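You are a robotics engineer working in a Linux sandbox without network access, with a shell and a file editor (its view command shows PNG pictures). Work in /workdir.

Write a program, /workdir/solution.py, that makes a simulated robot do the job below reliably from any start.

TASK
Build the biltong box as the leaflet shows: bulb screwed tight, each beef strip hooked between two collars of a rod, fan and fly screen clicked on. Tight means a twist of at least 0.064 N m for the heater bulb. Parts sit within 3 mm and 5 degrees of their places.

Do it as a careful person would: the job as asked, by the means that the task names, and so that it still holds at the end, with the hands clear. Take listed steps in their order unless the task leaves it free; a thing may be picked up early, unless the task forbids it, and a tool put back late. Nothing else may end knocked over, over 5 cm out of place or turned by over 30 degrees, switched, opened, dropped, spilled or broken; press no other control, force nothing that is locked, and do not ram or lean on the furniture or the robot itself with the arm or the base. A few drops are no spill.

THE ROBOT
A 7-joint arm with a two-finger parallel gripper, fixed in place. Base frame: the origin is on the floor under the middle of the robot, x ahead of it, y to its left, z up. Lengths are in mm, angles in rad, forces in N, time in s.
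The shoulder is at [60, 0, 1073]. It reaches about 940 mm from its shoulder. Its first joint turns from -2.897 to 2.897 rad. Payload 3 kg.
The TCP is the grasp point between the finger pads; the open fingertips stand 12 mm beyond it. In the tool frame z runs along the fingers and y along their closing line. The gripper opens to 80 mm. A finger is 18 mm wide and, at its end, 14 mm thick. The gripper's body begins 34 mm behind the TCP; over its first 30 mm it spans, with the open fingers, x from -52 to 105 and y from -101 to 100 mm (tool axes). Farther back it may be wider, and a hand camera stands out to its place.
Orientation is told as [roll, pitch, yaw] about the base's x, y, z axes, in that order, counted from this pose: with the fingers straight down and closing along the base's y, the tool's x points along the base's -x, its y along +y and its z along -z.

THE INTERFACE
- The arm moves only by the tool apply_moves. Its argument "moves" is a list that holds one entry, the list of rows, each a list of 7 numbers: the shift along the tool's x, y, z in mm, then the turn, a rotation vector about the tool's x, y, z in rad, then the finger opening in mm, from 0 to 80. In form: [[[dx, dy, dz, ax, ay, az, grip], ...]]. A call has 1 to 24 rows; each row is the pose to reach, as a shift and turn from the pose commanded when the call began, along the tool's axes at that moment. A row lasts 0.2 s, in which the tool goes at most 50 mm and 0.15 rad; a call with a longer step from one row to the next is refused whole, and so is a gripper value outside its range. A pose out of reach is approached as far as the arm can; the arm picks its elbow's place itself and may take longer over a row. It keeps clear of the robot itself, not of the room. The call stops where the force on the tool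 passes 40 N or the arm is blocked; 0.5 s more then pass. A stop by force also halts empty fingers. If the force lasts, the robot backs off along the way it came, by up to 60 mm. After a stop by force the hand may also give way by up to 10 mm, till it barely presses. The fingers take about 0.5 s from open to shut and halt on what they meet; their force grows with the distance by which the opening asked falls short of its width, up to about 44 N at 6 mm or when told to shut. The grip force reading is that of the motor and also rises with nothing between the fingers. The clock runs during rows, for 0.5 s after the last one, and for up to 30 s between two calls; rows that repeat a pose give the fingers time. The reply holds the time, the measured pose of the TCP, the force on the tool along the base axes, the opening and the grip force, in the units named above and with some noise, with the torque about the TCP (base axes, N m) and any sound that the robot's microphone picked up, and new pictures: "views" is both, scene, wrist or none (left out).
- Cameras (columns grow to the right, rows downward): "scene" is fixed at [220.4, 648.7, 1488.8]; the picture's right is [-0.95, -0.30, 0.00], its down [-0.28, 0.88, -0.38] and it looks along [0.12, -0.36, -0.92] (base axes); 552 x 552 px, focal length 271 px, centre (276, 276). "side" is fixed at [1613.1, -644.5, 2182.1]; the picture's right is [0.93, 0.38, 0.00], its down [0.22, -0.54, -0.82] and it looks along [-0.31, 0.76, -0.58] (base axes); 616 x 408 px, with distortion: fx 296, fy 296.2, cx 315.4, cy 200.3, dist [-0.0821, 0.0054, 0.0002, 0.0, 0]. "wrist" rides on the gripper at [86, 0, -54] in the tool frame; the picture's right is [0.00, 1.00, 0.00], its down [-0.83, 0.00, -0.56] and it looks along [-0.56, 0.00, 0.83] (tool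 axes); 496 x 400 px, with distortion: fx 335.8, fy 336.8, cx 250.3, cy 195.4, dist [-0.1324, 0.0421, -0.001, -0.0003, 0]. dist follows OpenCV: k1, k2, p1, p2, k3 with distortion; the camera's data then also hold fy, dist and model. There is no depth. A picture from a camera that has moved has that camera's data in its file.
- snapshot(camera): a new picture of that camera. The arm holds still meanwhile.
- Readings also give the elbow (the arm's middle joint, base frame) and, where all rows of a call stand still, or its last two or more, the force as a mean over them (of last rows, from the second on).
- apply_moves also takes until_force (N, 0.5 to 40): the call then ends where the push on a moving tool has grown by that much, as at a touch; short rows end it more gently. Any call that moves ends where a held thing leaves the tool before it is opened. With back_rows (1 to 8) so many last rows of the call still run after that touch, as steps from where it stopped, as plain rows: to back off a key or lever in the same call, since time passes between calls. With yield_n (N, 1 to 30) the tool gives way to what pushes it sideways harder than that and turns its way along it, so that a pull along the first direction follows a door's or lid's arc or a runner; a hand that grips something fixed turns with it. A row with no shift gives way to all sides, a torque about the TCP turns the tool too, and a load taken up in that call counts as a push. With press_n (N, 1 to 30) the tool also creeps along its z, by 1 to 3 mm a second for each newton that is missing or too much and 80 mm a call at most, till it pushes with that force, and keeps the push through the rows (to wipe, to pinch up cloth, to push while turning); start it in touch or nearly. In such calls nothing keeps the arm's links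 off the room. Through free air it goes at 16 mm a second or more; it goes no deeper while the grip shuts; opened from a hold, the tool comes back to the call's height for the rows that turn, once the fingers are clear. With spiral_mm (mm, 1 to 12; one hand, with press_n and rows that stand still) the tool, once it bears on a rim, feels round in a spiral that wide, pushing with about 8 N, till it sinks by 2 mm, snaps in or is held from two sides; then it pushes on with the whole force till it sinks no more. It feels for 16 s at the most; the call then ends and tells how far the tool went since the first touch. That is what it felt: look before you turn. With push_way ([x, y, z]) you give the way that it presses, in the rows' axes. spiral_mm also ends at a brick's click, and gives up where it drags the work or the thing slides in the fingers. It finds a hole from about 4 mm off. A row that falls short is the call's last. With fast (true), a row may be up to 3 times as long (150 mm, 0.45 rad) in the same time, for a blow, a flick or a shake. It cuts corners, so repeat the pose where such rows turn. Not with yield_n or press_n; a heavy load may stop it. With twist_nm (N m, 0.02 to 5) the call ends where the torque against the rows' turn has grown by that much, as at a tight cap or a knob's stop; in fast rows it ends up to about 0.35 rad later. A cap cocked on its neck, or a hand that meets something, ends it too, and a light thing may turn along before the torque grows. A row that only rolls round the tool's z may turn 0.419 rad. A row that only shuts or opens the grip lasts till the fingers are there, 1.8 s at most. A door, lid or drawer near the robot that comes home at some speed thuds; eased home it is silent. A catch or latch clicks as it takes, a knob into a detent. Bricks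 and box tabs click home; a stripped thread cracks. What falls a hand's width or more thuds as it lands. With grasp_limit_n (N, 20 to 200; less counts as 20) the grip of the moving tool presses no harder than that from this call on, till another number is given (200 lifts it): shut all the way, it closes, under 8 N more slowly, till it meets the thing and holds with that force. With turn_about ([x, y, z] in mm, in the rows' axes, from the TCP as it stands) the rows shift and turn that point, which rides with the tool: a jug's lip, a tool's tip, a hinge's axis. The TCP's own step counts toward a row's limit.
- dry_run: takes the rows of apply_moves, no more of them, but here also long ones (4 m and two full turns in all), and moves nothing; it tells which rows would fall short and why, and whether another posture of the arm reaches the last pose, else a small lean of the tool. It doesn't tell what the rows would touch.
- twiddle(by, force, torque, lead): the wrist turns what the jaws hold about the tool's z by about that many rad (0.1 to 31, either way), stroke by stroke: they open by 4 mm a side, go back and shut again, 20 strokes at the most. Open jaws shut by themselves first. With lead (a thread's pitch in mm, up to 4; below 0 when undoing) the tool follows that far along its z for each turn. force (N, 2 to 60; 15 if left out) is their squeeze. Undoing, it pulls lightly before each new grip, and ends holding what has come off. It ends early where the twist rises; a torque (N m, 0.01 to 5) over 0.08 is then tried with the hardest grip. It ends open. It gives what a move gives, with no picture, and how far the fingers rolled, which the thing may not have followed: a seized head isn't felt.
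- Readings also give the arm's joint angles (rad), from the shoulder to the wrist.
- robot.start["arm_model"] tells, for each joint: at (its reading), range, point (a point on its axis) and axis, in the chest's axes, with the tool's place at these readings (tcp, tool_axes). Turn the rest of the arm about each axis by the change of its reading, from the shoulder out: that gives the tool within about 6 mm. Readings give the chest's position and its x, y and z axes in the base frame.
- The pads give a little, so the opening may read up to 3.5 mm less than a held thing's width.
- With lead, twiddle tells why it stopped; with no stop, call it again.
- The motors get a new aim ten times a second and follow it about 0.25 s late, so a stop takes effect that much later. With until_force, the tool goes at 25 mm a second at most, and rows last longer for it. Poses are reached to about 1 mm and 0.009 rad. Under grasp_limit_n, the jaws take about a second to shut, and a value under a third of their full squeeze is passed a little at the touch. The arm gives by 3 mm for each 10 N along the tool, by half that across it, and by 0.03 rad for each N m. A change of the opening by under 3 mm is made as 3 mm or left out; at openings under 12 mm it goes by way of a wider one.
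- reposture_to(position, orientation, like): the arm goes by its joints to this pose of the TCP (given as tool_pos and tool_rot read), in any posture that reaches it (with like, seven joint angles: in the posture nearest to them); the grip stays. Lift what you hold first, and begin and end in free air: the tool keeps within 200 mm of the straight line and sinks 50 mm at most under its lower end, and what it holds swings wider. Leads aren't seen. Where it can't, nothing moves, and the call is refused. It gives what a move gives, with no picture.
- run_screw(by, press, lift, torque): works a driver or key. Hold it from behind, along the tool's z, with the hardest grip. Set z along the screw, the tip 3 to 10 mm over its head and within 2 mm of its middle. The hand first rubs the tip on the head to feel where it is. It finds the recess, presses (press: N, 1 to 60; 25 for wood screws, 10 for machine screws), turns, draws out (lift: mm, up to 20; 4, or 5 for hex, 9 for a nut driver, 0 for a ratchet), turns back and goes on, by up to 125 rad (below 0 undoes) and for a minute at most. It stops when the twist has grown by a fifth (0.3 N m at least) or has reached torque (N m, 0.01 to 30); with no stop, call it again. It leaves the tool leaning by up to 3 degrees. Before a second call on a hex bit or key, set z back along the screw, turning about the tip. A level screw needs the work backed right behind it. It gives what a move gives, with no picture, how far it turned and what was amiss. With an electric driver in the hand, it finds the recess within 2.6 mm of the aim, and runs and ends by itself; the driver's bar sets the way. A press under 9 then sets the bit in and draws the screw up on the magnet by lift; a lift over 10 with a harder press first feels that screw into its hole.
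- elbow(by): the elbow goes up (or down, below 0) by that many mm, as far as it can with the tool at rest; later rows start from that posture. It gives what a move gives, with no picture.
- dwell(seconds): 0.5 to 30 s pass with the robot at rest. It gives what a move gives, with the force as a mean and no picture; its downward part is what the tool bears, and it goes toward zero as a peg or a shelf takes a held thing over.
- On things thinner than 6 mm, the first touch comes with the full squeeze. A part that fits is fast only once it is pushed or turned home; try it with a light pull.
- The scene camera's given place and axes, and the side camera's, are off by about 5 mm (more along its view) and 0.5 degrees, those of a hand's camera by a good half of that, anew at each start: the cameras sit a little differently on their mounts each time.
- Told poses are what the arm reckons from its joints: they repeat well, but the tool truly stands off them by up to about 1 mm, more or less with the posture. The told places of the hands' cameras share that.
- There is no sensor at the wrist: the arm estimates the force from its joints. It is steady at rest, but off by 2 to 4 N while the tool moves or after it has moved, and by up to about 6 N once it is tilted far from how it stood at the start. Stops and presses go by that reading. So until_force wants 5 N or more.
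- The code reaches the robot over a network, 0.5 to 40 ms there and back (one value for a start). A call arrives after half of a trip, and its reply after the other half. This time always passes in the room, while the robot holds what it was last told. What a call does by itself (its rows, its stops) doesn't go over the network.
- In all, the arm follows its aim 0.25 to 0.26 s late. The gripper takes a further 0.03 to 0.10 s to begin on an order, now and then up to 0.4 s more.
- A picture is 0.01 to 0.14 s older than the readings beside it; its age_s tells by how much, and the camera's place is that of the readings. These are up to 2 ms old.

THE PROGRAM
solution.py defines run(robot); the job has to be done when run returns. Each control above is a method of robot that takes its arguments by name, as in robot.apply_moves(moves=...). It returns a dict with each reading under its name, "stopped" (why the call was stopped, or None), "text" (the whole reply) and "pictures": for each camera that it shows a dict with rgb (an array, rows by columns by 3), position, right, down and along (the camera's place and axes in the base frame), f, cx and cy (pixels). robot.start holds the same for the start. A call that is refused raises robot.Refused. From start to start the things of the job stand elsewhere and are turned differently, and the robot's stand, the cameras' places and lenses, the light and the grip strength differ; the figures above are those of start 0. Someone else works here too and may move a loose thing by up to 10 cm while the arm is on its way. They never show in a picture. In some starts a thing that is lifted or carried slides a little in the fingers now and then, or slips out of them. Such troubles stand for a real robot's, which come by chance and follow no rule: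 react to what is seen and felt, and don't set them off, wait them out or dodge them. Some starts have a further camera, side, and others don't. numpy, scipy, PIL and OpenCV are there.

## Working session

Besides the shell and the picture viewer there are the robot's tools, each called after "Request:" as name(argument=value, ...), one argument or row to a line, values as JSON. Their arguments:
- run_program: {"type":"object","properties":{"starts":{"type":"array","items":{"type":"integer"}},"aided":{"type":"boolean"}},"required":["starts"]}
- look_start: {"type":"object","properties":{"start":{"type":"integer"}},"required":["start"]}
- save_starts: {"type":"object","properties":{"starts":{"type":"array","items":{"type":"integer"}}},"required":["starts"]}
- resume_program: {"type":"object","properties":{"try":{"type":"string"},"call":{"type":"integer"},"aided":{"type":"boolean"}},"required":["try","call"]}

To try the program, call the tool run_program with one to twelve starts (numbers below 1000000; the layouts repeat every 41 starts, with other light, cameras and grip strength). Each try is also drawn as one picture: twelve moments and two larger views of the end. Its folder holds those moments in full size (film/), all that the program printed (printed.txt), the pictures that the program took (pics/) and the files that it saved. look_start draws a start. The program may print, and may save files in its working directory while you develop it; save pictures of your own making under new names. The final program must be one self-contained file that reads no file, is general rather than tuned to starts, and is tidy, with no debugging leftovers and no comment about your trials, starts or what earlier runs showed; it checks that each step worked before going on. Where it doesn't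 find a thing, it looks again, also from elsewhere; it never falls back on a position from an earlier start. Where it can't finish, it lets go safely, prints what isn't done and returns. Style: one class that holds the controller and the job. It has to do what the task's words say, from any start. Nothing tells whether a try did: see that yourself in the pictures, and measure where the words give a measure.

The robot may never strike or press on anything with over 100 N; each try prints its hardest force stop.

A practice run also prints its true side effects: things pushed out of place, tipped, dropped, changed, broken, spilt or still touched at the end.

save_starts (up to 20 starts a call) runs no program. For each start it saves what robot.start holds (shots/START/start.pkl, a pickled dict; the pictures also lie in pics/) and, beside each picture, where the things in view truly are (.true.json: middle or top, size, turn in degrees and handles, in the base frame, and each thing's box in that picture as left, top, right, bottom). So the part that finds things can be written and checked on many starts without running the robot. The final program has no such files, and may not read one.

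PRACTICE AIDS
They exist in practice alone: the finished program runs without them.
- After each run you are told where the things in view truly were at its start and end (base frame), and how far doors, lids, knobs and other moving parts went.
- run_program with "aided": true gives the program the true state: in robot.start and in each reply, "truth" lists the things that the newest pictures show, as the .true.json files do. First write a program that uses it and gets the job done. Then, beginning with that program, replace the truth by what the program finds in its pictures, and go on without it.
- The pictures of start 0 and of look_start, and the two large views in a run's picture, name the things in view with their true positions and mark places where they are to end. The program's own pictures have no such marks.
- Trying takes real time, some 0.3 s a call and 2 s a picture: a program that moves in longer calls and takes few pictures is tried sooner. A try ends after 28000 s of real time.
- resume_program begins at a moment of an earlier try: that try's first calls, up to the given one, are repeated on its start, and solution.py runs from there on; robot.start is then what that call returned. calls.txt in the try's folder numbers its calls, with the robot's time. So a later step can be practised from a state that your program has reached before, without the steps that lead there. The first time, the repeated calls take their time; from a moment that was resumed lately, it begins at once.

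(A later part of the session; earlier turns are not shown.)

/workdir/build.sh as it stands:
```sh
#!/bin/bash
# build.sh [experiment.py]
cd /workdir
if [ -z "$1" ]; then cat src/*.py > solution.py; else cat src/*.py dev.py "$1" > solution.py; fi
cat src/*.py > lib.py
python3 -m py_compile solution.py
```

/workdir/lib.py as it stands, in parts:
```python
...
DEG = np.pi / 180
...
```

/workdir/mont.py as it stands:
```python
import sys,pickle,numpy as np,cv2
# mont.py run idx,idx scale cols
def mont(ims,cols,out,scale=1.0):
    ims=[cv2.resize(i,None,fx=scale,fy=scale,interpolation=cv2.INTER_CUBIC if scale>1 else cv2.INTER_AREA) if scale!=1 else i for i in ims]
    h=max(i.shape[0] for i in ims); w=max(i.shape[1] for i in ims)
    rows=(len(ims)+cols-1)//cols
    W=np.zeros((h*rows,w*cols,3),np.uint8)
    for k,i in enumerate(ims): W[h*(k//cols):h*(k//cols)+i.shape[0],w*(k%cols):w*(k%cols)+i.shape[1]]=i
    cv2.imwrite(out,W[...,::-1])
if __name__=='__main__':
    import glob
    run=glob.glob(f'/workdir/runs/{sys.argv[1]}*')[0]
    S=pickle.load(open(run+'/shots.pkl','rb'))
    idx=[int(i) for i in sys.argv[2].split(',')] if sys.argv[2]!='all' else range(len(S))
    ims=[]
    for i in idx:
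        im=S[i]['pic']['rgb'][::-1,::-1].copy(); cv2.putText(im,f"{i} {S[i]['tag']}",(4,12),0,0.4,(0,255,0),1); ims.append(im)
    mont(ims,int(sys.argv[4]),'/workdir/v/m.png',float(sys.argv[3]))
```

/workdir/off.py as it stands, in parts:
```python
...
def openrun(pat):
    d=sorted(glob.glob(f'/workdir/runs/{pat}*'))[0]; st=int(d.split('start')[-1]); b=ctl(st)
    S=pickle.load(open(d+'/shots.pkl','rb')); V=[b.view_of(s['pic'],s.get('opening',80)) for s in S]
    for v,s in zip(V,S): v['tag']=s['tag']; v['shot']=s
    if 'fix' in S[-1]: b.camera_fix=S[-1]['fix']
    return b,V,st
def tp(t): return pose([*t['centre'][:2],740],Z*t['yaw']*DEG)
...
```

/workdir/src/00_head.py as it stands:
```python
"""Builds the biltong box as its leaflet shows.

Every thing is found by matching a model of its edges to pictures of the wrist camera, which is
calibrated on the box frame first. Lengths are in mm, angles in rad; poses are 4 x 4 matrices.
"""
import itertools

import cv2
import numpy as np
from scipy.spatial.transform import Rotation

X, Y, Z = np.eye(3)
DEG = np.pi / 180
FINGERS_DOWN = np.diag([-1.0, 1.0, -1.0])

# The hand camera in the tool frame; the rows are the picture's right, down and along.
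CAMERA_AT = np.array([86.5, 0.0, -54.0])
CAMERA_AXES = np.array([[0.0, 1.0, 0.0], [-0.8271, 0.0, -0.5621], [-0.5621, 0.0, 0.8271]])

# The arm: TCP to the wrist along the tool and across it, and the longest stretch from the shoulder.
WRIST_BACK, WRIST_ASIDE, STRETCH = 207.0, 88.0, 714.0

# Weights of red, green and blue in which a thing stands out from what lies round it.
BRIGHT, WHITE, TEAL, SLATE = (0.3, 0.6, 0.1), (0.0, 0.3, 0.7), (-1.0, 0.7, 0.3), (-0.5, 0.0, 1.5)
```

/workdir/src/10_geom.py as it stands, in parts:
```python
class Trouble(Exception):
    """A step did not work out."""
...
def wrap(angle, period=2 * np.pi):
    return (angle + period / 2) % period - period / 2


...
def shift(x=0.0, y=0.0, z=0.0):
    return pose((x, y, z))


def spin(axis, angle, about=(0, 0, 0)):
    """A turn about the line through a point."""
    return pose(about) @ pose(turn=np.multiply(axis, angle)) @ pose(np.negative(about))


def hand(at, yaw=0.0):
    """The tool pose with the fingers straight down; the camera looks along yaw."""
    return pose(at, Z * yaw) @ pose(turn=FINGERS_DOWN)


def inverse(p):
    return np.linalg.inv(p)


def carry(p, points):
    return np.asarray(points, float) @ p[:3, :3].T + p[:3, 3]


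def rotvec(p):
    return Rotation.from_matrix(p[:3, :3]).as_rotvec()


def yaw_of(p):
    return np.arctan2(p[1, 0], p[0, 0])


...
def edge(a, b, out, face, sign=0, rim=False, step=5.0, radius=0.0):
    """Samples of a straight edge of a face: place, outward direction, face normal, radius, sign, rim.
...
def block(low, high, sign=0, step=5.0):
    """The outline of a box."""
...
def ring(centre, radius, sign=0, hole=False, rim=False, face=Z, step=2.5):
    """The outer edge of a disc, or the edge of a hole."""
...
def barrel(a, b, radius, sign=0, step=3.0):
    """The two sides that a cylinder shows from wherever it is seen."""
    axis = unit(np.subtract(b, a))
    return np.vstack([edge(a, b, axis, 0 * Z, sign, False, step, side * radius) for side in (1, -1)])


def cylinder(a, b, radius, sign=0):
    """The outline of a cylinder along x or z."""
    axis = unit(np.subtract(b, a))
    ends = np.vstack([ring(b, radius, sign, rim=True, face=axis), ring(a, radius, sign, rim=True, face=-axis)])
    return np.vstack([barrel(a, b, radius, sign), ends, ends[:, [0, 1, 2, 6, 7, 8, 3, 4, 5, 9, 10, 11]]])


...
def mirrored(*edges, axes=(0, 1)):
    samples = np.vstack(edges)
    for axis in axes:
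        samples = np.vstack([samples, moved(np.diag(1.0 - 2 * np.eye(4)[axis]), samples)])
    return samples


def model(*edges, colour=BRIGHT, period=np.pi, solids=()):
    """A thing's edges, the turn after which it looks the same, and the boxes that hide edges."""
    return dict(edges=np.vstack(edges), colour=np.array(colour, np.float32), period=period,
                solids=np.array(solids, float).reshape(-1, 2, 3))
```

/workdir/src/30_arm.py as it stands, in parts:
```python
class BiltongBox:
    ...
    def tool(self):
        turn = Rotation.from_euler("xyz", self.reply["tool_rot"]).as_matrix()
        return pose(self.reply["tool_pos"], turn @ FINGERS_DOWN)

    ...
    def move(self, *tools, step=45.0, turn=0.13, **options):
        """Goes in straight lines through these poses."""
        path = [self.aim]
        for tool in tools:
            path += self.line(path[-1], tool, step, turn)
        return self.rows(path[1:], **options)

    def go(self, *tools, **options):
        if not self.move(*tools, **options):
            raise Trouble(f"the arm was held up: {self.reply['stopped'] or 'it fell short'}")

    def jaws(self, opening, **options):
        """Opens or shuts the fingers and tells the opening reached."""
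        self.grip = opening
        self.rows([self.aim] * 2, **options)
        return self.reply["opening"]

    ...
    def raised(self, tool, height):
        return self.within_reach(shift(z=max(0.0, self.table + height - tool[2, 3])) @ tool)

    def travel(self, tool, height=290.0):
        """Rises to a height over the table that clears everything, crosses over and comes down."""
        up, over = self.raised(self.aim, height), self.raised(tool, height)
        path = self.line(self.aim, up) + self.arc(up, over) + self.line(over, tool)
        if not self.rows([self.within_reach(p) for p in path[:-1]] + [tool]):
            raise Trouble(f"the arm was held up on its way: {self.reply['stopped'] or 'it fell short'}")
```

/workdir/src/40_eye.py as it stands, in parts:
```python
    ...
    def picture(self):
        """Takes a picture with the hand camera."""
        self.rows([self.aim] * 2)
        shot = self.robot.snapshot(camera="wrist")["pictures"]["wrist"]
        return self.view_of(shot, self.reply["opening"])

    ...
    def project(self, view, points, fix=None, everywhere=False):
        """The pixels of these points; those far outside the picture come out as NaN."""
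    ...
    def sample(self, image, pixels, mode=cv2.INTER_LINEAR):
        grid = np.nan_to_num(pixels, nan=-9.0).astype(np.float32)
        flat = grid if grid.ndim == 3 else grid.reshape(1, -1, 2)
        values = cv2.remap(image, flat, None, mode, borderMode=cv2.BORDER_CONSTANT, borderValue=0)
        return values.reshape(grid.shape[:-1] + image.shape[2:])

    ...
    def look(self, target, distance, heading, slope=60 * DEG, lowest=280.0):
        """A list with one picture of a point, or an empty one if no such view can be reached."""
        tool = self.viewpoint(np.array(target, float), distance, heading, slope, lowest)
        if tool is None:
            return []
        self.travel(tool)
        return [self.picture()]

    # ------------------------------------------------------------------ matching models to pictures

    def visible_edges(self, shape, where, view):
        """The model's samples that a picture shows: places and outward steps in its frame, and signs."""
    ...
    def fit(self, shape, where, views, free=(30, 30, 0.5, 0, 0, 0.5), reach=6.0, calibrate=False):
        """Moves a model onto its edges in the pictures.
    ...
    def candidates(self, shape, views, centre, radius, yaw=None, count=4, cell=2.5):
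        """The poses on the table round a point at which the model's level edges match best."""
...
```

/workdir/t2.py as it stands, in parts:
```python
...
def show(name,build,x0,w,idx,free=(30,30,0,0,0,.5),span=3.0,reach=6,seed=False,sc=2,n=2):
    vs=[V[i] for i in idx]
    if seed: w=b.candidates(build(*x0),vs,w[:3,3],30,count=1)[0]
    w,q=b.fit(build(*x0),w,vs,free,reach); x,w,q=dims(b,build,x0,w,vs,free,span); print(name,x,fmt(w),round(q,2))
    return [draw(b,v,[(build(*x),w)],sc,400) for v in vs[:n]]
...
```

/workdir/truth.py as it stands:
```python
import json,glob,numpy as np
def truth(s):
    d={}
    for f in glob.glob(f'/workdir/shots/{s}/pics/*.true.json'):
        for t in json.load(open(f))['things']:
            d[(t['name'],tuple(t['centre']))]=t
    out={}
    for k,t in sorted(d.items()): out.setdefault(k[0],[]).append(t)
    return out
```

View /workdir/v/m.png

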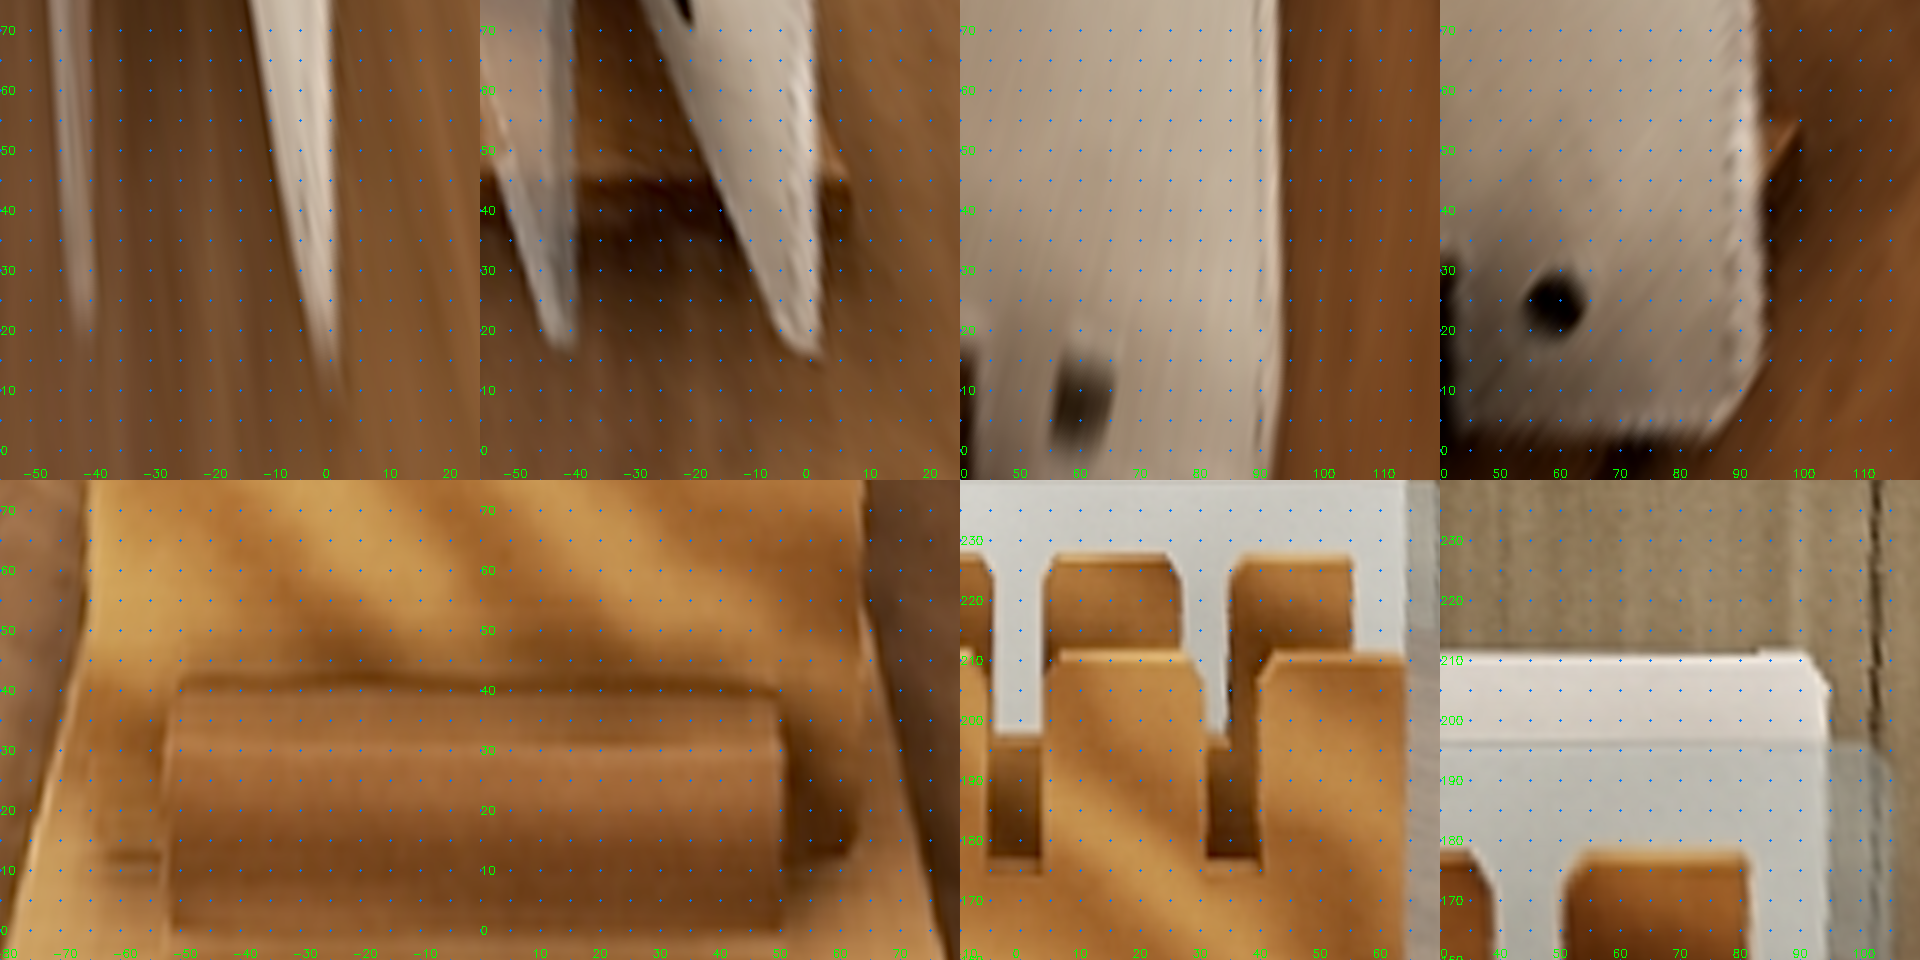

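```bash
cd /workdir && cat > src/20_models.py <<'EOF'


def only(samples, test):
    return samples[test(*samples[:, :3].T)]


def frame_model():
    post = [only(block((88, 58, 24), (110, 80, 224), 1, 8),
                 lambda x, y, z: (z > 25) & ((z < 223) | (x > 109) | (y > 79)))]
    for s in (1, -1):
        x, y = 99 + 2.4 * s, 69 + 2.4 * s
        post += [edge((x, 58, 34), (x, 58, 224), -s * X, -Y, 1, step=12),
                 edge((88, y, 34), (88, y, 224), -s * Y, -X, 1, step=12),
                 edge((x, 59, 224), (x, 64, 224), -s * X, Z, 1, step=2),
                 edge((89, y, 224), (94, y, 224), -s * Y, Z, 1, step=2)]
    base = only(block((-110, -80, 4), (110, 80, 24), 1), lambda x, y, z: (z < 24) | (abs(x) < 87) | (abs(y) < 57))
    posts = [np.sort([(88 * s, 58 * t, 0), (110 * s, 80 * t, 224)], axis=0) for s in (1, -1) for t in (1, -1)]
    return model(mirrored(*post), base, ring((0, 0, 40), 13.2, 1, rim=True), ring((0, 0, 40), 7, 1, hole=True),
                 solids=posts)


def bulb_model():
    lower = ring((0, 0, 27.2), 12.5, 1, rim=True, face=-Z)
    return model(barrel((0, 0, 30), (0, 0, 44), 13.1, 1), ring((0, 0, 46.9), 12.4, 1, rim=True), lower,
                 lower[:, [0, 1, 2, 6, 7, 8, 3, 4, 5, 9, 10, 11]], colour=WHITE, period=0)


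def plate_model():
    holes = mirrored(ring((68, 40, 3), 3.7, 1, hole=True))
    return model(block((-83, -53, 0), (83, 53, 3), 1), holes, colour=WHITE,
                 solids=[(-3.3, -21, 3), (3.3, 21, 19)])


def rod_model():
    def part(start, end, radius, sign):
        return (barrel if sign > 0 else cylinder)((start, 0, ROD_HEIGHT), (end, 0, ROD_HEIGHT), radius, sign)

    return model(mirrored(part(0, 15, 5.85, 1), part(17, 31, 3.9, 1), part(38, 47, 3.9, 1), part(54, 101, 3.9, 1),
                          part(33, 35.7, 6.7, -1), part(49, 51.7, 6.7, -1), part(103.5, 111, 6.7, -1), axes=(0,)))


def lid_model():
    return model(block((-110, -80, 8), (110, 80, 18), 1), ring((0, 0, 28), 28.3, -1, rim=True),
                 ring((0, 0, 18), 28.3, -1), solids=[(-18, -18, 18), (18, 18, 28)])


def hook_model():
    return model(block((-3, -7, 132.7), (3, 7, 148), 1, 2), block((-3, 6.5, 108), (3, 9.7, 128), 1, 3),
                 colour=WHITE, period=2 * np.pi)


def stand_model():
    upright = only(block((111, -11.5, 12), (119.6, 11.5, 133), 1), lambda x, y, z: z > 13)
    return model(block((-119.6, -39, 0), (119.6, 39, 12), 1), mirrored(upright, axes=(0,)), colour=WOOD)


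def panel_model(kind):
    if kind == "end":
        teeth = [block((start, -2, 211), (end, 2, 212), 1, 3) for start, end in ((7, 29), (43, 64.5))]
        sides = [edge((x, y, 176), (x, y, 207), way * X, y / 2 * Y, 0, True, 4)
                 for x, way in ((4.5, -1), (31.5, 1), (40.5, -1)) for y in (2, -2)]
        outline = only(block((-64.5, -2, 12), (64.5, 2, 212)), lambda x, y, z: (z > 50) & (z < 211))
        return model(mirrored(only(np.vstack(teeth), lambda x, y, z: z == 212), *sides, axes=(0,)), outline)
    outline = only(block((-94.5, -2, 12), (94.5, 2, 212), 1), lambda x, y, z: (z > 20) & ((z < 205) | (abs(x) < 89)))
    return model(outline, colour=WHITE)


SHAPES = dict(
    frame=frame_model(), bulb=bulb_model(), plate=plate_model(), rod=rod_model(), lid=lid_model(),
    hook=hook_model(), stand=stand_model(), end=panel_model("end"), white=panel_model("white"),
    clear=panel_model("clear"),
    fan=model(cylinder(0 * Z, 29.5 * Z, 24.1, 1), ring(29.5 * Z, 20.9, 1, hole=True), colour=SLATE, period=0),
    screen=model(cylinder(0 * Z, 13.1 * Z, 26.8, 1), colour=TEAL, period=0))
EOF
python3 - <<'EOF'
import re
p='/workdir/src/00_head.py'; s=open(p).read()
s=s.replace("BRIGHT, WHITE, TEAL, SLATE = (0.3, 0.6, 0.1), (0.0, 0.3, 0.7), (-1.0, 0.7, 0.3), (-0.5, 0.0, 1.5)","BRIGHT, WHITE, WOOD = (0.3, 0.6, 0.1), (0.0, 0.3, 0.7), (0.7, 0.6, -0.3)\nTEAL, SLATE = (-1.0, 0.7, 0.3), (-0.5, 0.0, 1.5)\n\nROD_HEIGHT = 17.6")
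open(p,'w').write(s)
EOF
./build.sh; cat > t5.py <<'EOF'
from off import *
import time,sys
NAME=dict(frame='biltong box frame',lid='biltong box lid',plate='drip plate',rod='hanging rod',white='white back panel',end='notched end panel',clear='clear front panel',hook='hooked beef strip')
def calib(run):
    b,V,st=openrun(run); w=tp(truth(st)['biltong box frame'][0])@shift(y=1.5); vs=[v for v in V if v['tag']=='cal']
    w,q=b.fit(SHAPES['frame'],w,vs,reach=8)
    for k in range(2): w,q=b.fit(SHAPES['frame'],w,vs,(30,30,1,0,0,.5),reach=5,calibrate=True)
    return b,V,st,w
if __name__=='__main__':
  for run in ('008_start10','008_start14','008_start3','008_start4','008_start18'):
    b,V,st,w=calib(run); T=truth(st); vs=[v for v in V if v['tag'] in('survey','sweep')]
    print(run,[v['tag'][0] for v in V])
    for name in ('frame','bulb','plate','rod','lid','white','end','stand','fan','screen'):
        t=time.time(); use=vs if name!='frame' else vs[:3]
        c=b.candidates(SHAPES[name],use,w[:3,3],480,count=4,cell=2.5 if name!='frame' else 5); t1=time.time()-t
        out=[]
        for p in c:
            p,q=b.fit(SHAPES[name],p,use,(30,30,0,0,0,.5*(SHAPES[name]['period']>0)),4)
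            if name in NAME: d=min(np.linalg.norm(p[:2,3]-x['centre'][:2]) for x in T[NAME[name]])
            elif name=='stand': d=np.linalg.norm(p[:2,3]-np.mean([x['centre'][:2] for x in T[NAME['hook']]],0))
            else: d=np.linalg.norm(p[:2,3]-c[0][:2,3])
            out.append(f'{q:.2f}/{d:.0f}')
        print('  ',name,out,f'{t1:.1f}s {time.time()-t-t1:.1f}s')
EOF
python3 t5.py
```

```text
008_start10 ['s', 's', 's', 'c', 'c', 'c', 'c', 'c', 'c', 's', 's', 's', 's', 's']
   frame ['0.88/2', '0.33/40', '0.32/42', '0.13/313'] 0.2s 0.3s
   bulb ['1.00/2', '0.23/719', '0.19/743', '0.70/263'] 0.2s 0.1s
   plate ['0.93/1', '0.43/19', '0.26/520', '0.45/18'] 0.9s 0.3s
   rod ['0.82/1', '0.85/0', '0.79/1', '0.53/17'] 0.8s 0.3s
   lid ['0.87/1', '0.36/12', '0.19/315', '0.37/14'] 1.5s 0.3s
   white ['0.82/2', '0.26/502', '0.30/319', '0.82/2'] 0.5s 0.2s
   end ['0.28/395', '0.31/418', '0.39/402', '0.36/411'] 0.4s 0.1s
   stand ['0.41/1', '0.27/673', '0.36/339', '0.31/378'] 1.0s 0.3s
   fan ['0.88/1', '0.30/70', '0.20/255', '0.35/876'] 0.2s 0.2s
   screen ['0.85/3', '0.47/75', '0.18/887', '0.21/892'] 0.1s 0.2s
008_start14 ['s', 's', 's', 'c', 'c', 'c', 'c', 'c', 'c', 's', 's', 's', 's', 's']
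   frame ['0.82/1', '0.13/211', '0.20/316', '0.16/292'] 0.2s 0.2s
   bulb ['1.00/2', '0.20/712', '0.59/271', '0.21/736'] 0.2s 0.1s
   plate ['0.92/1', '0.34/439', '0.47/18', '0.47/19'] 0.9s 0.3s
   rod ['0.92/1', '0.94/1', '0.90/1', '0.61/15'] 0.8s 0.3s
   lid ['0.92/1', '0.36/13', '0.39/10', '0.32/297'] 1.5s 0.3s
   white ['0.79/1', '0.42/16', '0.35/8', '0.31/27'] 0.5s 0.2s
   end ['0.58/85', '0.43/83', '0.26/79', '0.32/80'] 0.4s 0.2s
   stand ['0.38/1', '0.27/395', '0.29/677', '0.23/492'] 1.0s 0.3s
   fan ['0.92/1', '0.49/91', '0.13/290', '0.19/244'] 0.2s 0.2s
   screen ['0.96/2', '0.53/93', '0.12/747', '0.07/731'] 0.2s 0.2s
008_start3 ['s', 's', 's', 'c', 'c', 'c', 'c', 'c', 'c', 's', 's', 's', 's', 's']
   frame ['0.89/2', '0.17/345', '0.28/42', '0.14/306'] 0.2s 0.3s
   bulb ['0.98/0', '0.24/711', '0.30/729', '0.19/737'] 0.1s 0.1s
   plate ['0.95/1', '0.42/19', '0.39/648', '0.42/19'] 0.9s 0.3s
   rod ['0.86/1', '0.84/0', '0.81/0', '0.54/16'] 0.9s 0.4s
   lid ['0.82/1', '0.36/13', '0.36/12', '0.27/344'] 1.5s 0.4s
   white ['0.79/2', '0.36/24', '0.32/18', '0.28/37'] 0.5s 0.2s
   end ['0.90/1', '0.45/36', '0.41/83', '0.52/83'] 0.4s 0.2s
   stand ['0.43/2', '0.22/692', '0.37/880', '0.32/359'] 1.0s 0.3s
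   fan ['0.82/2', '0.29/137', '0.12/632', '0.08/265'] 0.1s 0.2s
   screen ['0.79/2', '0.59/140', '0.79/2', '0.21/856'] 0.2s 0.2s
008_start4 ['s']
   frame ['0.20/364', '0.16/408', '0.14/342', '0.16/51'] 0.1s 0.1s
   bulb ['1.00/2', '0.34/703', '0.25/733', '0.30/438'] 0.0s 0.0s
   plate ['0.94/4', '0.52/555', '0.53/660', '0.41/648'] 0.8s 0.0s
   rod ['0.91/3', '0.92/3', '0.83/4', '0.35/368'] 0.5s 0.1s
   lid ['0.85/5', '0.41/14', '0.34/10', '0.83/6'] 1.1s 0.1s
   white ['0.30/458', '0.29/442', '0.28/436', '0.31/466'] 0.3s 0.0s
   end ['0.42/399', '0.42/357', '0.43/378', '0.47/384'] 0.2s 0.0s
   stand ['0.44/363', '0.39/341', '0.29/702', '0.20/700'] 0.6s 0.1s
   fan ['0.69/4', '0.28/133', '0.13/263', '0.21/476'] 0.0s 0.0s
   screen ['0.86/2', '0.64/137', '0.47/134', '0.88/2'] 0.0s 0.0s
008_start18 ['s']
   frame ['0.20/345', '0.10/303', '0.11/339', '0.15/5'] 0.1s 0.1s
   bulb ['0.38/2', '0.36/238', '0.30/404', '0.42/210'] 0.0s 0.0s
   plate ['0.45/492', '0.41/587', '0.38/531', '0.48/606'] 0.7s 0.1s
   rod ['0.86/3', '0.87/4', '0.76/4', '0.56/13'] 0.5s 0.1s
   lid ['0.91/2', '0.28/310', '0.32/18', '0.91/2'] 1.1s 0.1s
   white ['0.38/434', '0.39/436', '0.35/422', '0.25/505'] 0.3s 0.0s
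   end ['0.47/372', '0.55/396', '0.48/419', '0.21/271'] 0.2s 0.0s
   stand ['0.31/902', '0.29/691', '0.31/674', '0.28/593'] 0.6s 0.1s
   fan ['0.18/2', '0.15/291', '0.15/170', '0.14/254'] 0.0s 0.0s
   screen ['0.10/8', '0.11/54', '0.23/131', '0.33/426'] 0.0s 0.0s
```

```bash
cd /workdir && cat > t4.py <<'EOF'
from t2 import *
from t3 import facing,rectv
from t5 import calib
ims=[]
def stand(l,w,h,u0,u1,uw,uh,z0): return model(block((-l,-w,z0),(l,w,h),1),mirrored(only(block((u0,-uw,h),(u1,uw,uh),1),lambda x,y,z:z>h+1),axes=(0,)),colour=WOOD,solids=[[(u0,-uw,h),(u1,uw,uh)],[(-u1,-uw,h),(-u0,uw,uh)],[(-105,-8,30),(105,8,130)]])
w0=tp(T['hooked beef strip'][2])@shift(x=18.5)
ims+=show('stand',stand,[124,35,10,111,119.6,11.5,133,0],w0,[20,18,19,21,22,14,15,17],span=4,reach=10,sc=1,n=8)
mont(ims,4,'v/m.png',1.2)
EOF
python3 t4.py
```

```text
stand [120.    39.27  12.24 111.11 120.    11.5  132.6    1.33] [713.09 116.94 740.  ] yaw 50.19 z [0.0, 0.0, 1.0] 0.62
```

View /workdir/v/m.png

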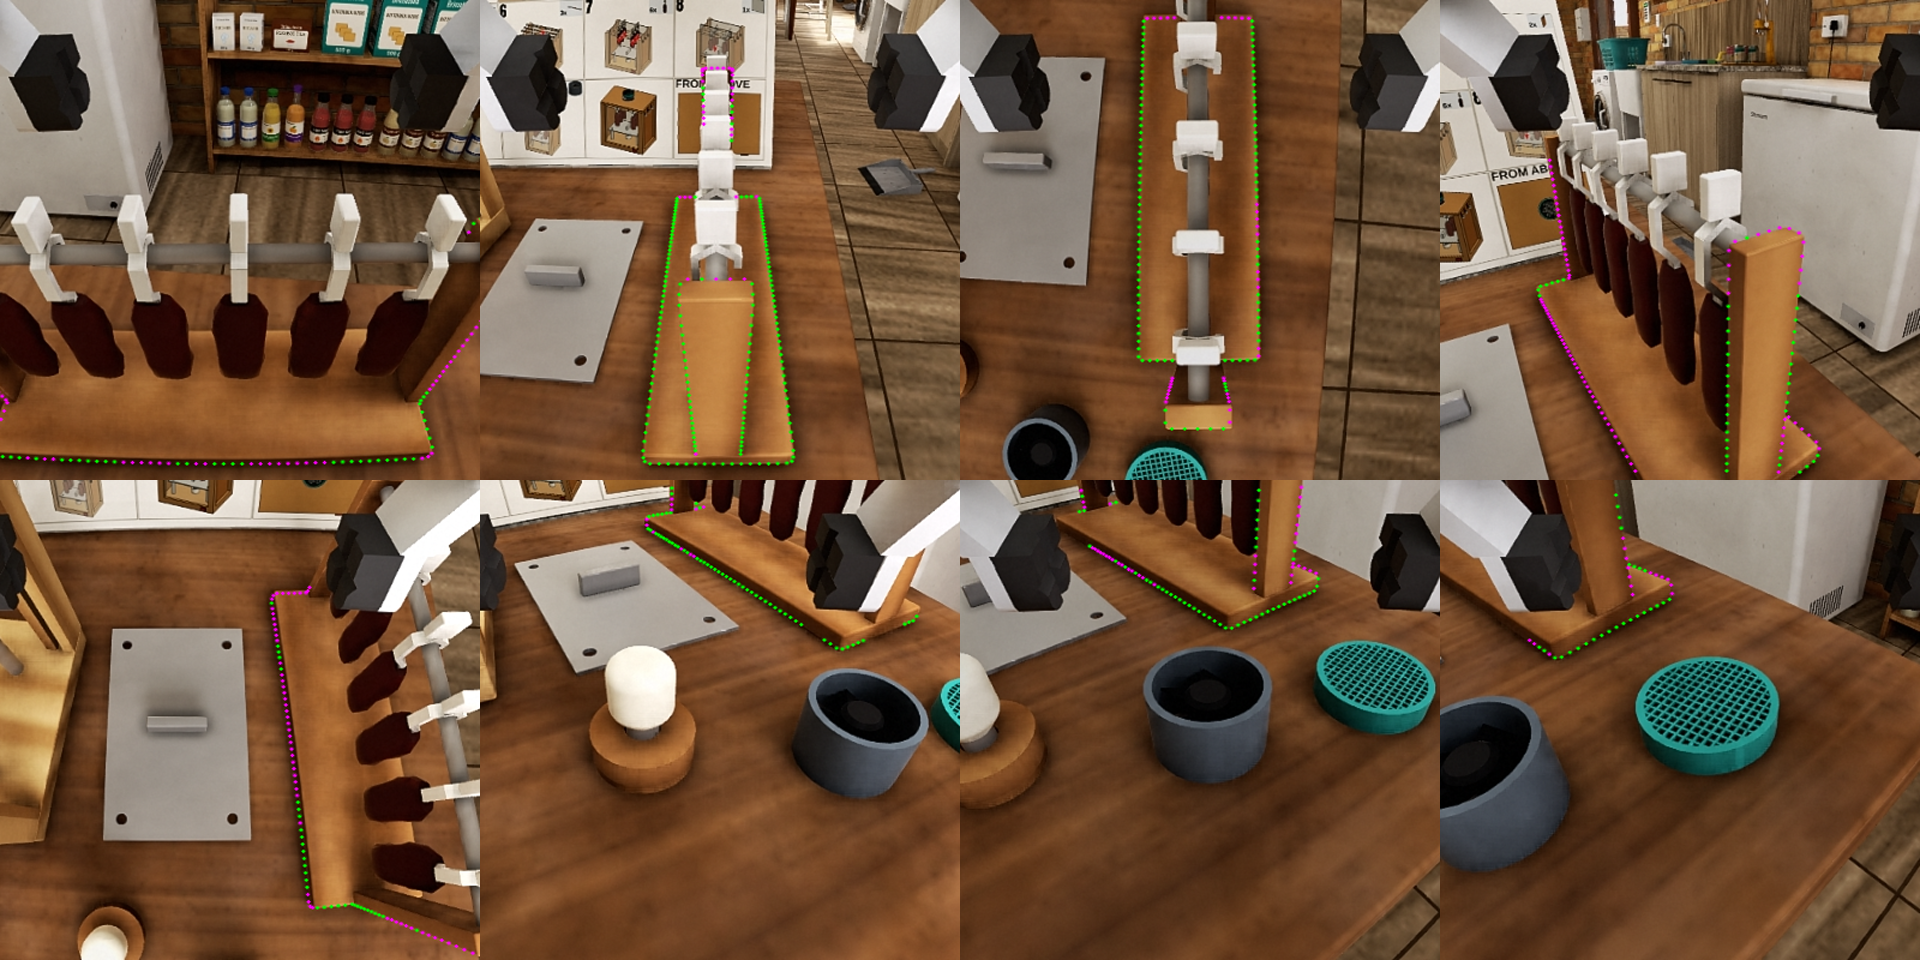

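```bash
cd /workdir && python3 - <<'EOF'
p='src/20_models.py'; s=open(p).read()
a=s.index('def stand_model'); e=s.index('def panel_model')
s=s[:a]+'''def top_face(low, high, sign=1, step=5.0):
    edges = block(low, high, sign, step)
    edges[:, 11] = 0
    return edges[edges[:, 8] == 1]


def stand_model():
    upright = only(block((111, -11.7, 12), (120, 11.7, 132.6), 1), lambda x, y, z: (z > 40) & (z < 132))
    return model(top_face((-120, -39.5, 0), (120, 39.5, 12)), barrel((-110, 0, 125), (110, 0, 125), 4, 0, 8),
                 mirrored(upright, top_face((111, -11.7, 0), (120, 11.7, 132.6), step=2), axes=(0,)), colour=WOOD,
                 solids=[(111, -11.7, 12), (120, 11.7, 132.6), (-120, -11.7, 12), (-111, 11.7, 132.6)])


'''+s[e:]
open(p,'w').write(s)
p='src/40_eye.py'; s=open(p).read()
s=s.replace('''        if tool is None:
            return []
        self.travel(tool)
        return [self.picture()]
''','''        if tool is None:
            return []
        try:
            self.travel(tool)
        except Trouble:
            self.move(self.raised(self.aim, 290.0))
        return [self.picture()]
''')
open(p,'w').write(s)
EOF
cat > src/50_find.py <<'EOF'

    # ------------------------------------------------------------------ finding things

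    def polar(self, azimuth, radius, height=0.0):
        return np.r_[self.shoulder[:2] + radius * np.array([np.cos(azimuth), np.sin(azimuth)]), self.table + height]

    def refit(self, name, where, views, reach=6.0, free=None):
        """The pose of a thing near where it was thought to be, or None if the pictures don't show it there."""
        shape = SHAPES[name]
        free = (30, 30, 0, 0, 0, 0.5 * (shape["period"] > 0)) if free is None else free
        found, share = self.fit(shape, where, views, free, reach)
        self.trace(name, share, found)
        return found if share >= ENOUGH[name] else None

    def spot(self, name, views, centre, radius, count=4):
        """All poses round a point at which the pictures show a thing of this kind, the best first."""
        found = []
        for guess in self.candidates(SHAPES[name], views, centre, radius, count=count, cell=5 if name == "frame" else 2.5):
            where = self.refit(name, guess, views, 4.0)
            if where is not None and all(np.linalg.norm((where - other)[:3, 3]) > 20 for other in found):
                found.append(where)
        return found

    def find_frame(self):
        """Sweeps the table for the frame, calibrates the camera on it and tells its front from its back."""
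        first, views = self.azimuth(self.tool[:3, 3]), []
        for turn, radius in ((0, 600), (30, 600), (-30, 600), (60, 600), (-60, 600), (0, 760), (0, 430), (-95, 600)):
            azimuth = np.clip(first + turn * DEG, -85 * DEG, 85 * DEG)
            views += self.look(self.polar(azimuth, radius), 660, azimuth, 68 * DEG)
            found = self.spot("frame", views[-2:], self.polar(azimuth, radius), 480)
            if found:
                break
        else:
            raise Trouble("the frame was not found")
        where, close = found[0], []
        middle = carry(where, 112 * Z)
        for heading, distance, slope in ((0, 400, 50), (0, 360, 80), (85, 360, 72), (170, 380, 75), (-80, 360, 72),
                                         (-40, 380, 55)):
            close += self.look(middle, distance, self.azimuth(middle) + heading * DEG, slope * DEG)
        where = self.fit(SHAPES["frame"], where, close, reach=8)[0]
        for _ in range(2):
            where, share = self.fit(SHAPES["frame"], where, close, (30, 30, 0.3, 0, 0, 0.5), 5, calibrate=True)
        if share < ENOUGH["frame"]:
            raise Trouble("the camera could not be calibrated on the frame")
        self.place["frame"] = where
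        return views + close

    def redness(self, where, views):
        """How clearly the pictures show the red switch where a frame with this pose would have it."""
        patch = carry(where, [(x, -83, z) for x in (64, 67, 70, 73, 76) for z in (9, 12, 15)])
        best = 0.0
        for view in views:
            red, green, _ = np.median(self.sample(view["rgb"], self.project(view, patch)), axis=0)
            best = max(best, (red - green) / (red + green + 30))
        return best

    def face_front(self, views):
        """Turns the frame's pose so that its -y side is the one with the switch."""
        where = self.place["frame"]
        both = where, where @ spin(Z, np.pi)
        for side in (None, *both):
            if side is not None:
                switch = carry(side, (70, -83, 10))
                views = views + self.look(switch, 330, yaw_of(side) + 90 * DEG, 60 * DEG)
            reds = [self.redness(p, views) for p in both]
            self.trace("red", reds)
            if max(reds) > 0.55 and min(reds) < max(reds) - 0.12:
                self.place["frame"] = both[int(np.argmax(reds))]
                return
        raise Trouble("the front of the frame was not found")

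    def overview(self, shift_by=0.0):
        """Pictures of the table round the frame."""
        middle = self.place["frame"][:3, 3]
        radius, views = np.linalg.norm((middle - self.shoulder)[:2]), []
        for turn, farther in ((-32, -20), (-18, -110), (0, -130), (30, -40), (20, 120)):
            azimuth = min(self.azimuth(middle) + (turn + shift_by) * DEG, 88 * DEG)
            views += self.look(self.polar(azimuth, radius + farther, 40), 470, azimuth, 66 * DEG)
        return views

    def survey(self):
        views = self.find_frame()
        self.face_front(views)
        views = views[:-6] + self.overview()
        for name in ("bulb", "plate", "white", "rod", "stand", "lid", "fan", "screen"):
            found = self.spot(name, views, self.place["frame"][:3, 3], 480)
            if found:
                self.place[name] = found[0]
EOF
cat >> src/20_models.py <<'EOF'

# The share of a thing's edges that must be seen for it to count as found.
ENOUGH = dict(frame=0.55, bulb=0.75, plate=0.65, rod=0.65, lid=0.6, hook=0.5, stand=0.45, end=0.55, white=0.55,
              clear=0.4, fan=0.6, screen=0.66)
EOF
cat > src/90_tmp.py <<'EOF'

    def setup(self): pass
    def note_reply(self): pass
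    def trace(self,*a): pass
EOF
cat > dev.py <<'EOF'

import pickle as _pk, time as _time, os as _os
_LOG=open('log.txt','w')
def log(*a):
    print(*[fmt(x) if np.shape(x)==(4,4) else (round(float(x),2) if isinstance(x,(float,np.floating)) else x) for x in a],file=_LOG,flush=True)
np.set_printoptions(precision=2,suppress=True,linewidth=170)
def fmt(p): return f"{p[:3,3].round(2)} yaw {np.degrees(yaw_of(p)):.2f} z {p[:3,2].round(4).tolist()}"
class _Rob:
    def __init__(s,r): s.r=r; s.start=r.start; s.Refused=r.Refused; s.n=0
    def __getattr__(s,k):
        f=getattr(s.r,k)
        def g(**a):
            s.n+=1; return f(**a)
        return g
class Dev(BiltongBox):
    shots=[]; tag=''
    def __init__(self,robot): super().__init__(_Rob(robot))
    def trace(self,*a): log(f'[{self.robot.n} p{len(self.shots)-1}]',*a)
    def view_of(self,shot,opening):
        v=super().view_of(shot,opening); self.shots.append(dict(tag=self.tag,pic=shot,opening=opening,fix=self.camera_fix.copy(),place=dict(self.place))); return v
    def save(self): _pk.dump(self.shots,open('shots.pkl','wb'))
    def st(self,*a):
        r=self.reply; m=inverse(self.aim)@self.tool
        self.trace(*a,'z',self.tool[2,3]-740,'res',m[:3,3],rotvec(m)*1000,'F',np.array(r['contact_force']),'T',np.array(r['ft_torque']),'op',r['opening'],r['finger_force'],r['stopped'],self.said())
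    def said(self):
        keep=[l for l in self.reply['text'].split('\n') if not l.startswith(('time_s','tool_','contact_f','ft_tor','opening','finger_f','joint ang','elbow','chest'))]
        return ' | '.join(keep)[:400]
    def dump(self,name):
        _pk.dump({k:v for k,v in self.__dict__.items() if k not in('robot','reply')},open(f'state_{name}_{self.robot.n}.pkl','wb')); self.trace('DUMP',name)
    def load(self,path):
        self.__dict__.update(_pk.load(open(path,'rb')))
EOF
cat > exp.py <<'EOF'
def run(robot):
    b=Dev(robot)
    try:
        b.survey(); b.dump('survey')
        for k,v in b.place.items(): log(k,v)
        F=b.place['frame']; B=b.place['bulb']
        az=b.azimuth(F[:3,3]); yaw=az+wrap(yaw_of(F)+np.pi/2-az,np.pi)
        b.travel(hand(carry(B,110*Z),yaw)); b.st('hover')
        B=b.refit('bulb',B,[b.picture()]); 
        b.jaws(45); b.go(hand(carry(B,43*Z),yaw),step=20); b.st('down')
        b.jaws(0,grasp_limit_n=20); b.st('grip'); b.picture()
        b.go(shift(z=60)@b.aim,step=15); b.st('up'); b.picture()
        b.travel(hand(carry(F,250*Z),yaw)); b.st('over'); F2=b.refit('frame',F,[b.picture()])
        b.go(hand(carry(F,110*Z),yaw),step=30); b.st('in'); F3=b.refit('frame',F,[b.picture()])
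        b.go(hand(carry(F2,88*Z),yaw),step=30); b.st('in');b.picture(); b.dump('bulb')
        b.move(hand(carry(F2,50*Z),yaw),step=3,until_force=6); b.st('touch'); b.picture()
    except Trouble as e: print('TROUBLE',e,b.reply['text'][:300])
    b.save()
EOF
./build.sh exp.py
```

```text
(no output)
```

Request:
run_program(
  starts=[9],
  aided=true,
)

```text
start 9: the program ran to its end; ended at 77 s after 60 calls; force stops 0; side effects: wj heater is still touched; picture: runs/009_start9/film.png
truly, at the start (base frame, mm): biltong box frame middle [490.0, 347.0, 852.0], turned -51.0 degrees; drip plate middle [626.0, 209.0, 749.0], turned 47.0 degrees; notched end panel middle [340.0, 519.0, 852.0], turned -15.0 degrees; notched end panel middle [350.0, 558.0, 852.0], turned -15.0 degrees; clear front panel middle [361.0, 596.0, 852.0], turned -15.0 degrees; white back panel middle [372.0, 635.0, 852.0], turned -15.0 degrees; hanging rod middle [313.0, 217.0, 758.0], turned -28.0 degrees; hanging rod middle [330.0, 248.0, 758.0], turned -28.0 degrees; hanging rod middle [347.0, 280.0, 758.0], turned -28.0 degrees; hooked beef strip middle [656.0, 48.0, 828.0], turned 50.0 degrees; hooked beef strip middle [679.0, 76.0, 828.0], turned 50.0 degrees; hooked beef strip middle [703.0, 104.0, 828.0], turned 50.0 degrees; hooked beef strip middle [727.0, 133.0, 828.0], turned 50.0 degrees; hooked beef strip middle [750.0, 161.0, 828.0], turned 50.0 degrees; hooked beef strip middle [774.0, 190.0, 828.0], turned 50.0 degrees; biltong box lid middle [161.0, 476.0, 754.0], turned -44.0 degrees
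truly, at the end (base frame, mm): biltong box frame middle [490.0, 347.0, 852.0], turned -51.0 degrees; drip plate middle [626.0, 209.0, 749.0], turned 47.0 degrees; notched end panel middle [340.0, 519.0, 852.0], turned -15.0 degrees; notched end panel middle [350.0, 558.0, 852.0], turned -15.0 degrees; white back panel middle [372.0, 635.0, 852.0], turned -15.0 degrees; hanging rod middle [313.0, 217.0, 758.0], turned -28.0 degrees; hanging rod middle [330.0, 248.0, 758.0], turned -28.0 degrees; hanging rod middle [347.0, 280.0, 758.0], turned -28.0 degrees; hooked beef strip middle [656.0, 48.0, 828.0], turned 50.0 degrees; hooked beef strip middle [679.0, 76.0, 828.0], turned 50.0 degrees; hooked beef strip middle [703.0, 104.0, 828.0], turned 50.0 degrees; hooked beef strip middle [727.0, 133.0, 828.0], turned 50.0 degrees; hooked beef strip middle [750.0, 161.0, 828.0], turned 50.0 degrees; hooked beef strip middle [774.0, 190.0, 828.0], turned 50.0 degrees; biltong box lid middle [161.0, 476.0, 754.0], turned -44.0 degrees; heater bulb middle [491.0, 348.0, 794.0], turned -42.0 degrees
```

```bash
cd /workdir && cat runs/009_start9/log.txt | tail -32; tail -12 runs/009_start9/calls.txt | cut -c1-200; python3 mont.py 009 12,13,14,15,16,17,18,19 1 4
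```

```text
[37 p11] lid 0.35 [153.61 482.44 740.  ] yaw 135.86 z [0.0, 0.0, 1.0]
[37 p11] lid 0.24 [494.7  349.48 740.  ] yaw 128.50 z [0.0, 0.0, 1.0]
[37 p11] fan 0.9 [523.48  43.9  740.  ] yaw 0.00 z [0.0, 0.0, 1.0]
[37 p11] fan 0.52 [556.65 -20.79 740.  ] yaw 0.00 z [0.0, 0.0, 1.0]
[37 p11] fan 0.26 [763.64 351.14 740.  ] yaw 0.00 z [0.0, 0.0, 1.0]
[37 p11] fan 0.22 [106.74 534.68 740.  ] yaw 0.00 z [0.0, 0.0, 1.0]
[37 p11] screen 0.92 [565.15 -27.15 740.  ] yaw 0.00 z [0.0, 0.0, 1.0]
[37 p11] screen 0.5 [526.48  42.9  740.  ] yaw 0.00 z [0.0, 0.0, 1.0]
[37 p11] screen 0.09 [518.43  46.99 740.  ] yaw 0.00 z [0.0, 0.0, 1.0]
[37 p11] screen 0.92 [565.15 -27.13 740.  ] yaw 0.00 z [0.0, 0.0, 1.0]
[37 p11] DUMP survey
frame [490.82 347.06 740.29] yaw -51.02 z [0.0, 0.0, 1.0]
bulb [493.13 129.26 740.  ] yaw 0.00 z [0.0, 0.0, 1.0]
plate [626.16 207.98 740.  ] yaw 47.07 z [0.0, 0.0, 1.0]
white [371.23 632.66 740.  ] yaw 164.29 z [0.0, 0.0, 1.0]
rod [329.58 247.69 740.  ] yaw 151.90 z [0.0, 0.0, 1.0]
stand [712.96 116.06 740.  ] yaw 50.19 z [0.0, 0.0, 1.0]
lid [160.6  475.72 740.  ] yaw 135.86 z [0.0, 0.0, 1.0]
fan [523.48  43.9  740.  ] yaw 0.00 z [0.0, 0.0, 1.0]
screen [565.15 -27.15 740.  ] yaw 0.00 z [0.0, 0.0, 1.0]
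[38 p11] hover z 109.7 res [-0.11 -0.3   0.3 ] [-3.   -0.    1.39] F [-0.7 -0.9  2. ] T [-0.18 -0.3   0.1 ] op 79.9 0.1 None joints allow a turn about the tool's z of: [3.142, -3.316]
[40 p12] bulb 0.97 [492.61 129.71 740.  ] yaw 0.00 z [0.0, 0.0, 1.0]
[42 p12] down z 42.3 res [-0.03  0.22  0.7 ] [-3.   -0.    1.39] F [ 0.4  0.4 -0.1] T [-0.12 -0.09  0.05] op 45.0 0.0 None joints allow a turn about the tool's z of: [3.316, -4.014]
[43 p12] grip z 42.4 res [0.03 0.14 0.6 ] [-3.   -0.    1.39] F [ 0.4  0.4 -0.2] T [-0.12 -0.09  0.05] op 24.5 17.8 None mean force: [0.39, 0.39, -0.18] | joints allow a turn about the tool's z of: [3.316, -4.014]
[46 p13] up z 103.0 res [0.18 0.27 0.  ] [-1.   -0.    1.39] F [ 0.4 -0.7  0.8] T [-0.13  0.02 -0.12] op 24.5 17.8 None joints allow a turn about the tool's z of: [3.142, -3.316]
[49 p14] over z 250.5 res [ 0.66  0.33 -0.21] [-1.   -2.    1.39] F [-0.2 -1.4  0.8] T [-0.05 -0.08  0.02] op 24.5 17.9 None joints allow a turn about the tool's z of: [2.094, -3.665]
[51 p15] frame 0.88 [490.54 347.14 740.29] yaw -50.95 z [0.0, 0.0, 1.0]
[52 p15] in z 109.6 res [0.18 0.45 0.69] [-1.   -2.    1.39] F [-0.8 -0.5  0.3] T [-0.13 -0.15  0.1 ] op 24.5 17.8 None joints allow a turn about the tool's z of: [2.793, -4.363]
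[54 p16] frame 0.23 [490.29 346.88 740.29] yaw -50.95 z [0.0, 0.0, 1.0]
[55 p16] in z 88.1 res [-0.18  0.44  0.19] [-1.   -2.    1.39] F [ 0.6 -0.5  1.5] T [-0.05 -0.09 -0.04] op 24.5 17.8 None joints allow a turn about the tool's z of: [2.793, -4.363]
[57 p17] DUMP bulb
[58 p17] touch z 70.1 res [ 0. -0.  0.] [ 0. -0.  0.] F [ 0.  -0.7  1.3] T [-0.02 -0.09  0.1 ] op 24.5 18.3 stopped in row 9: the force on the tool changed by as much as was asked; the commanded pose now lies on the row's line, as far along as the tool got joints allow a turn about the tool's z of: [2.793, -4.363] | stopped in row 9: the force on the tool changed by as much as was asked; the commanded pose now lies on the row's line, as far along as the tool got
49 68.7 s apply_moves
50 69.7 s apply_moves
51 69.7 s snapshot
52 71.2 s apply_moves
53 72.1 s apply_moves
54 72.1 s snapshot
55 72.9 s apply_moves
56 73.8 s apply_moves
57 73.8 s snapshot
58 76.0 s apply_moves
59 77.0 s apply_moves
60 77.0 s snapshotTraceback (most recent call last):
  File "/workdir/mont.py", line 17, in <module>
    im=S[i]['pic']['rgb'][::-1,::-1].copy(); cv2.putText(im,f"{i} {S[i]['tag']}",(4,12),0,0.4,(0,255,0),1); ims.append(im)
       ~^^^
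IndexError: list index out of range
```

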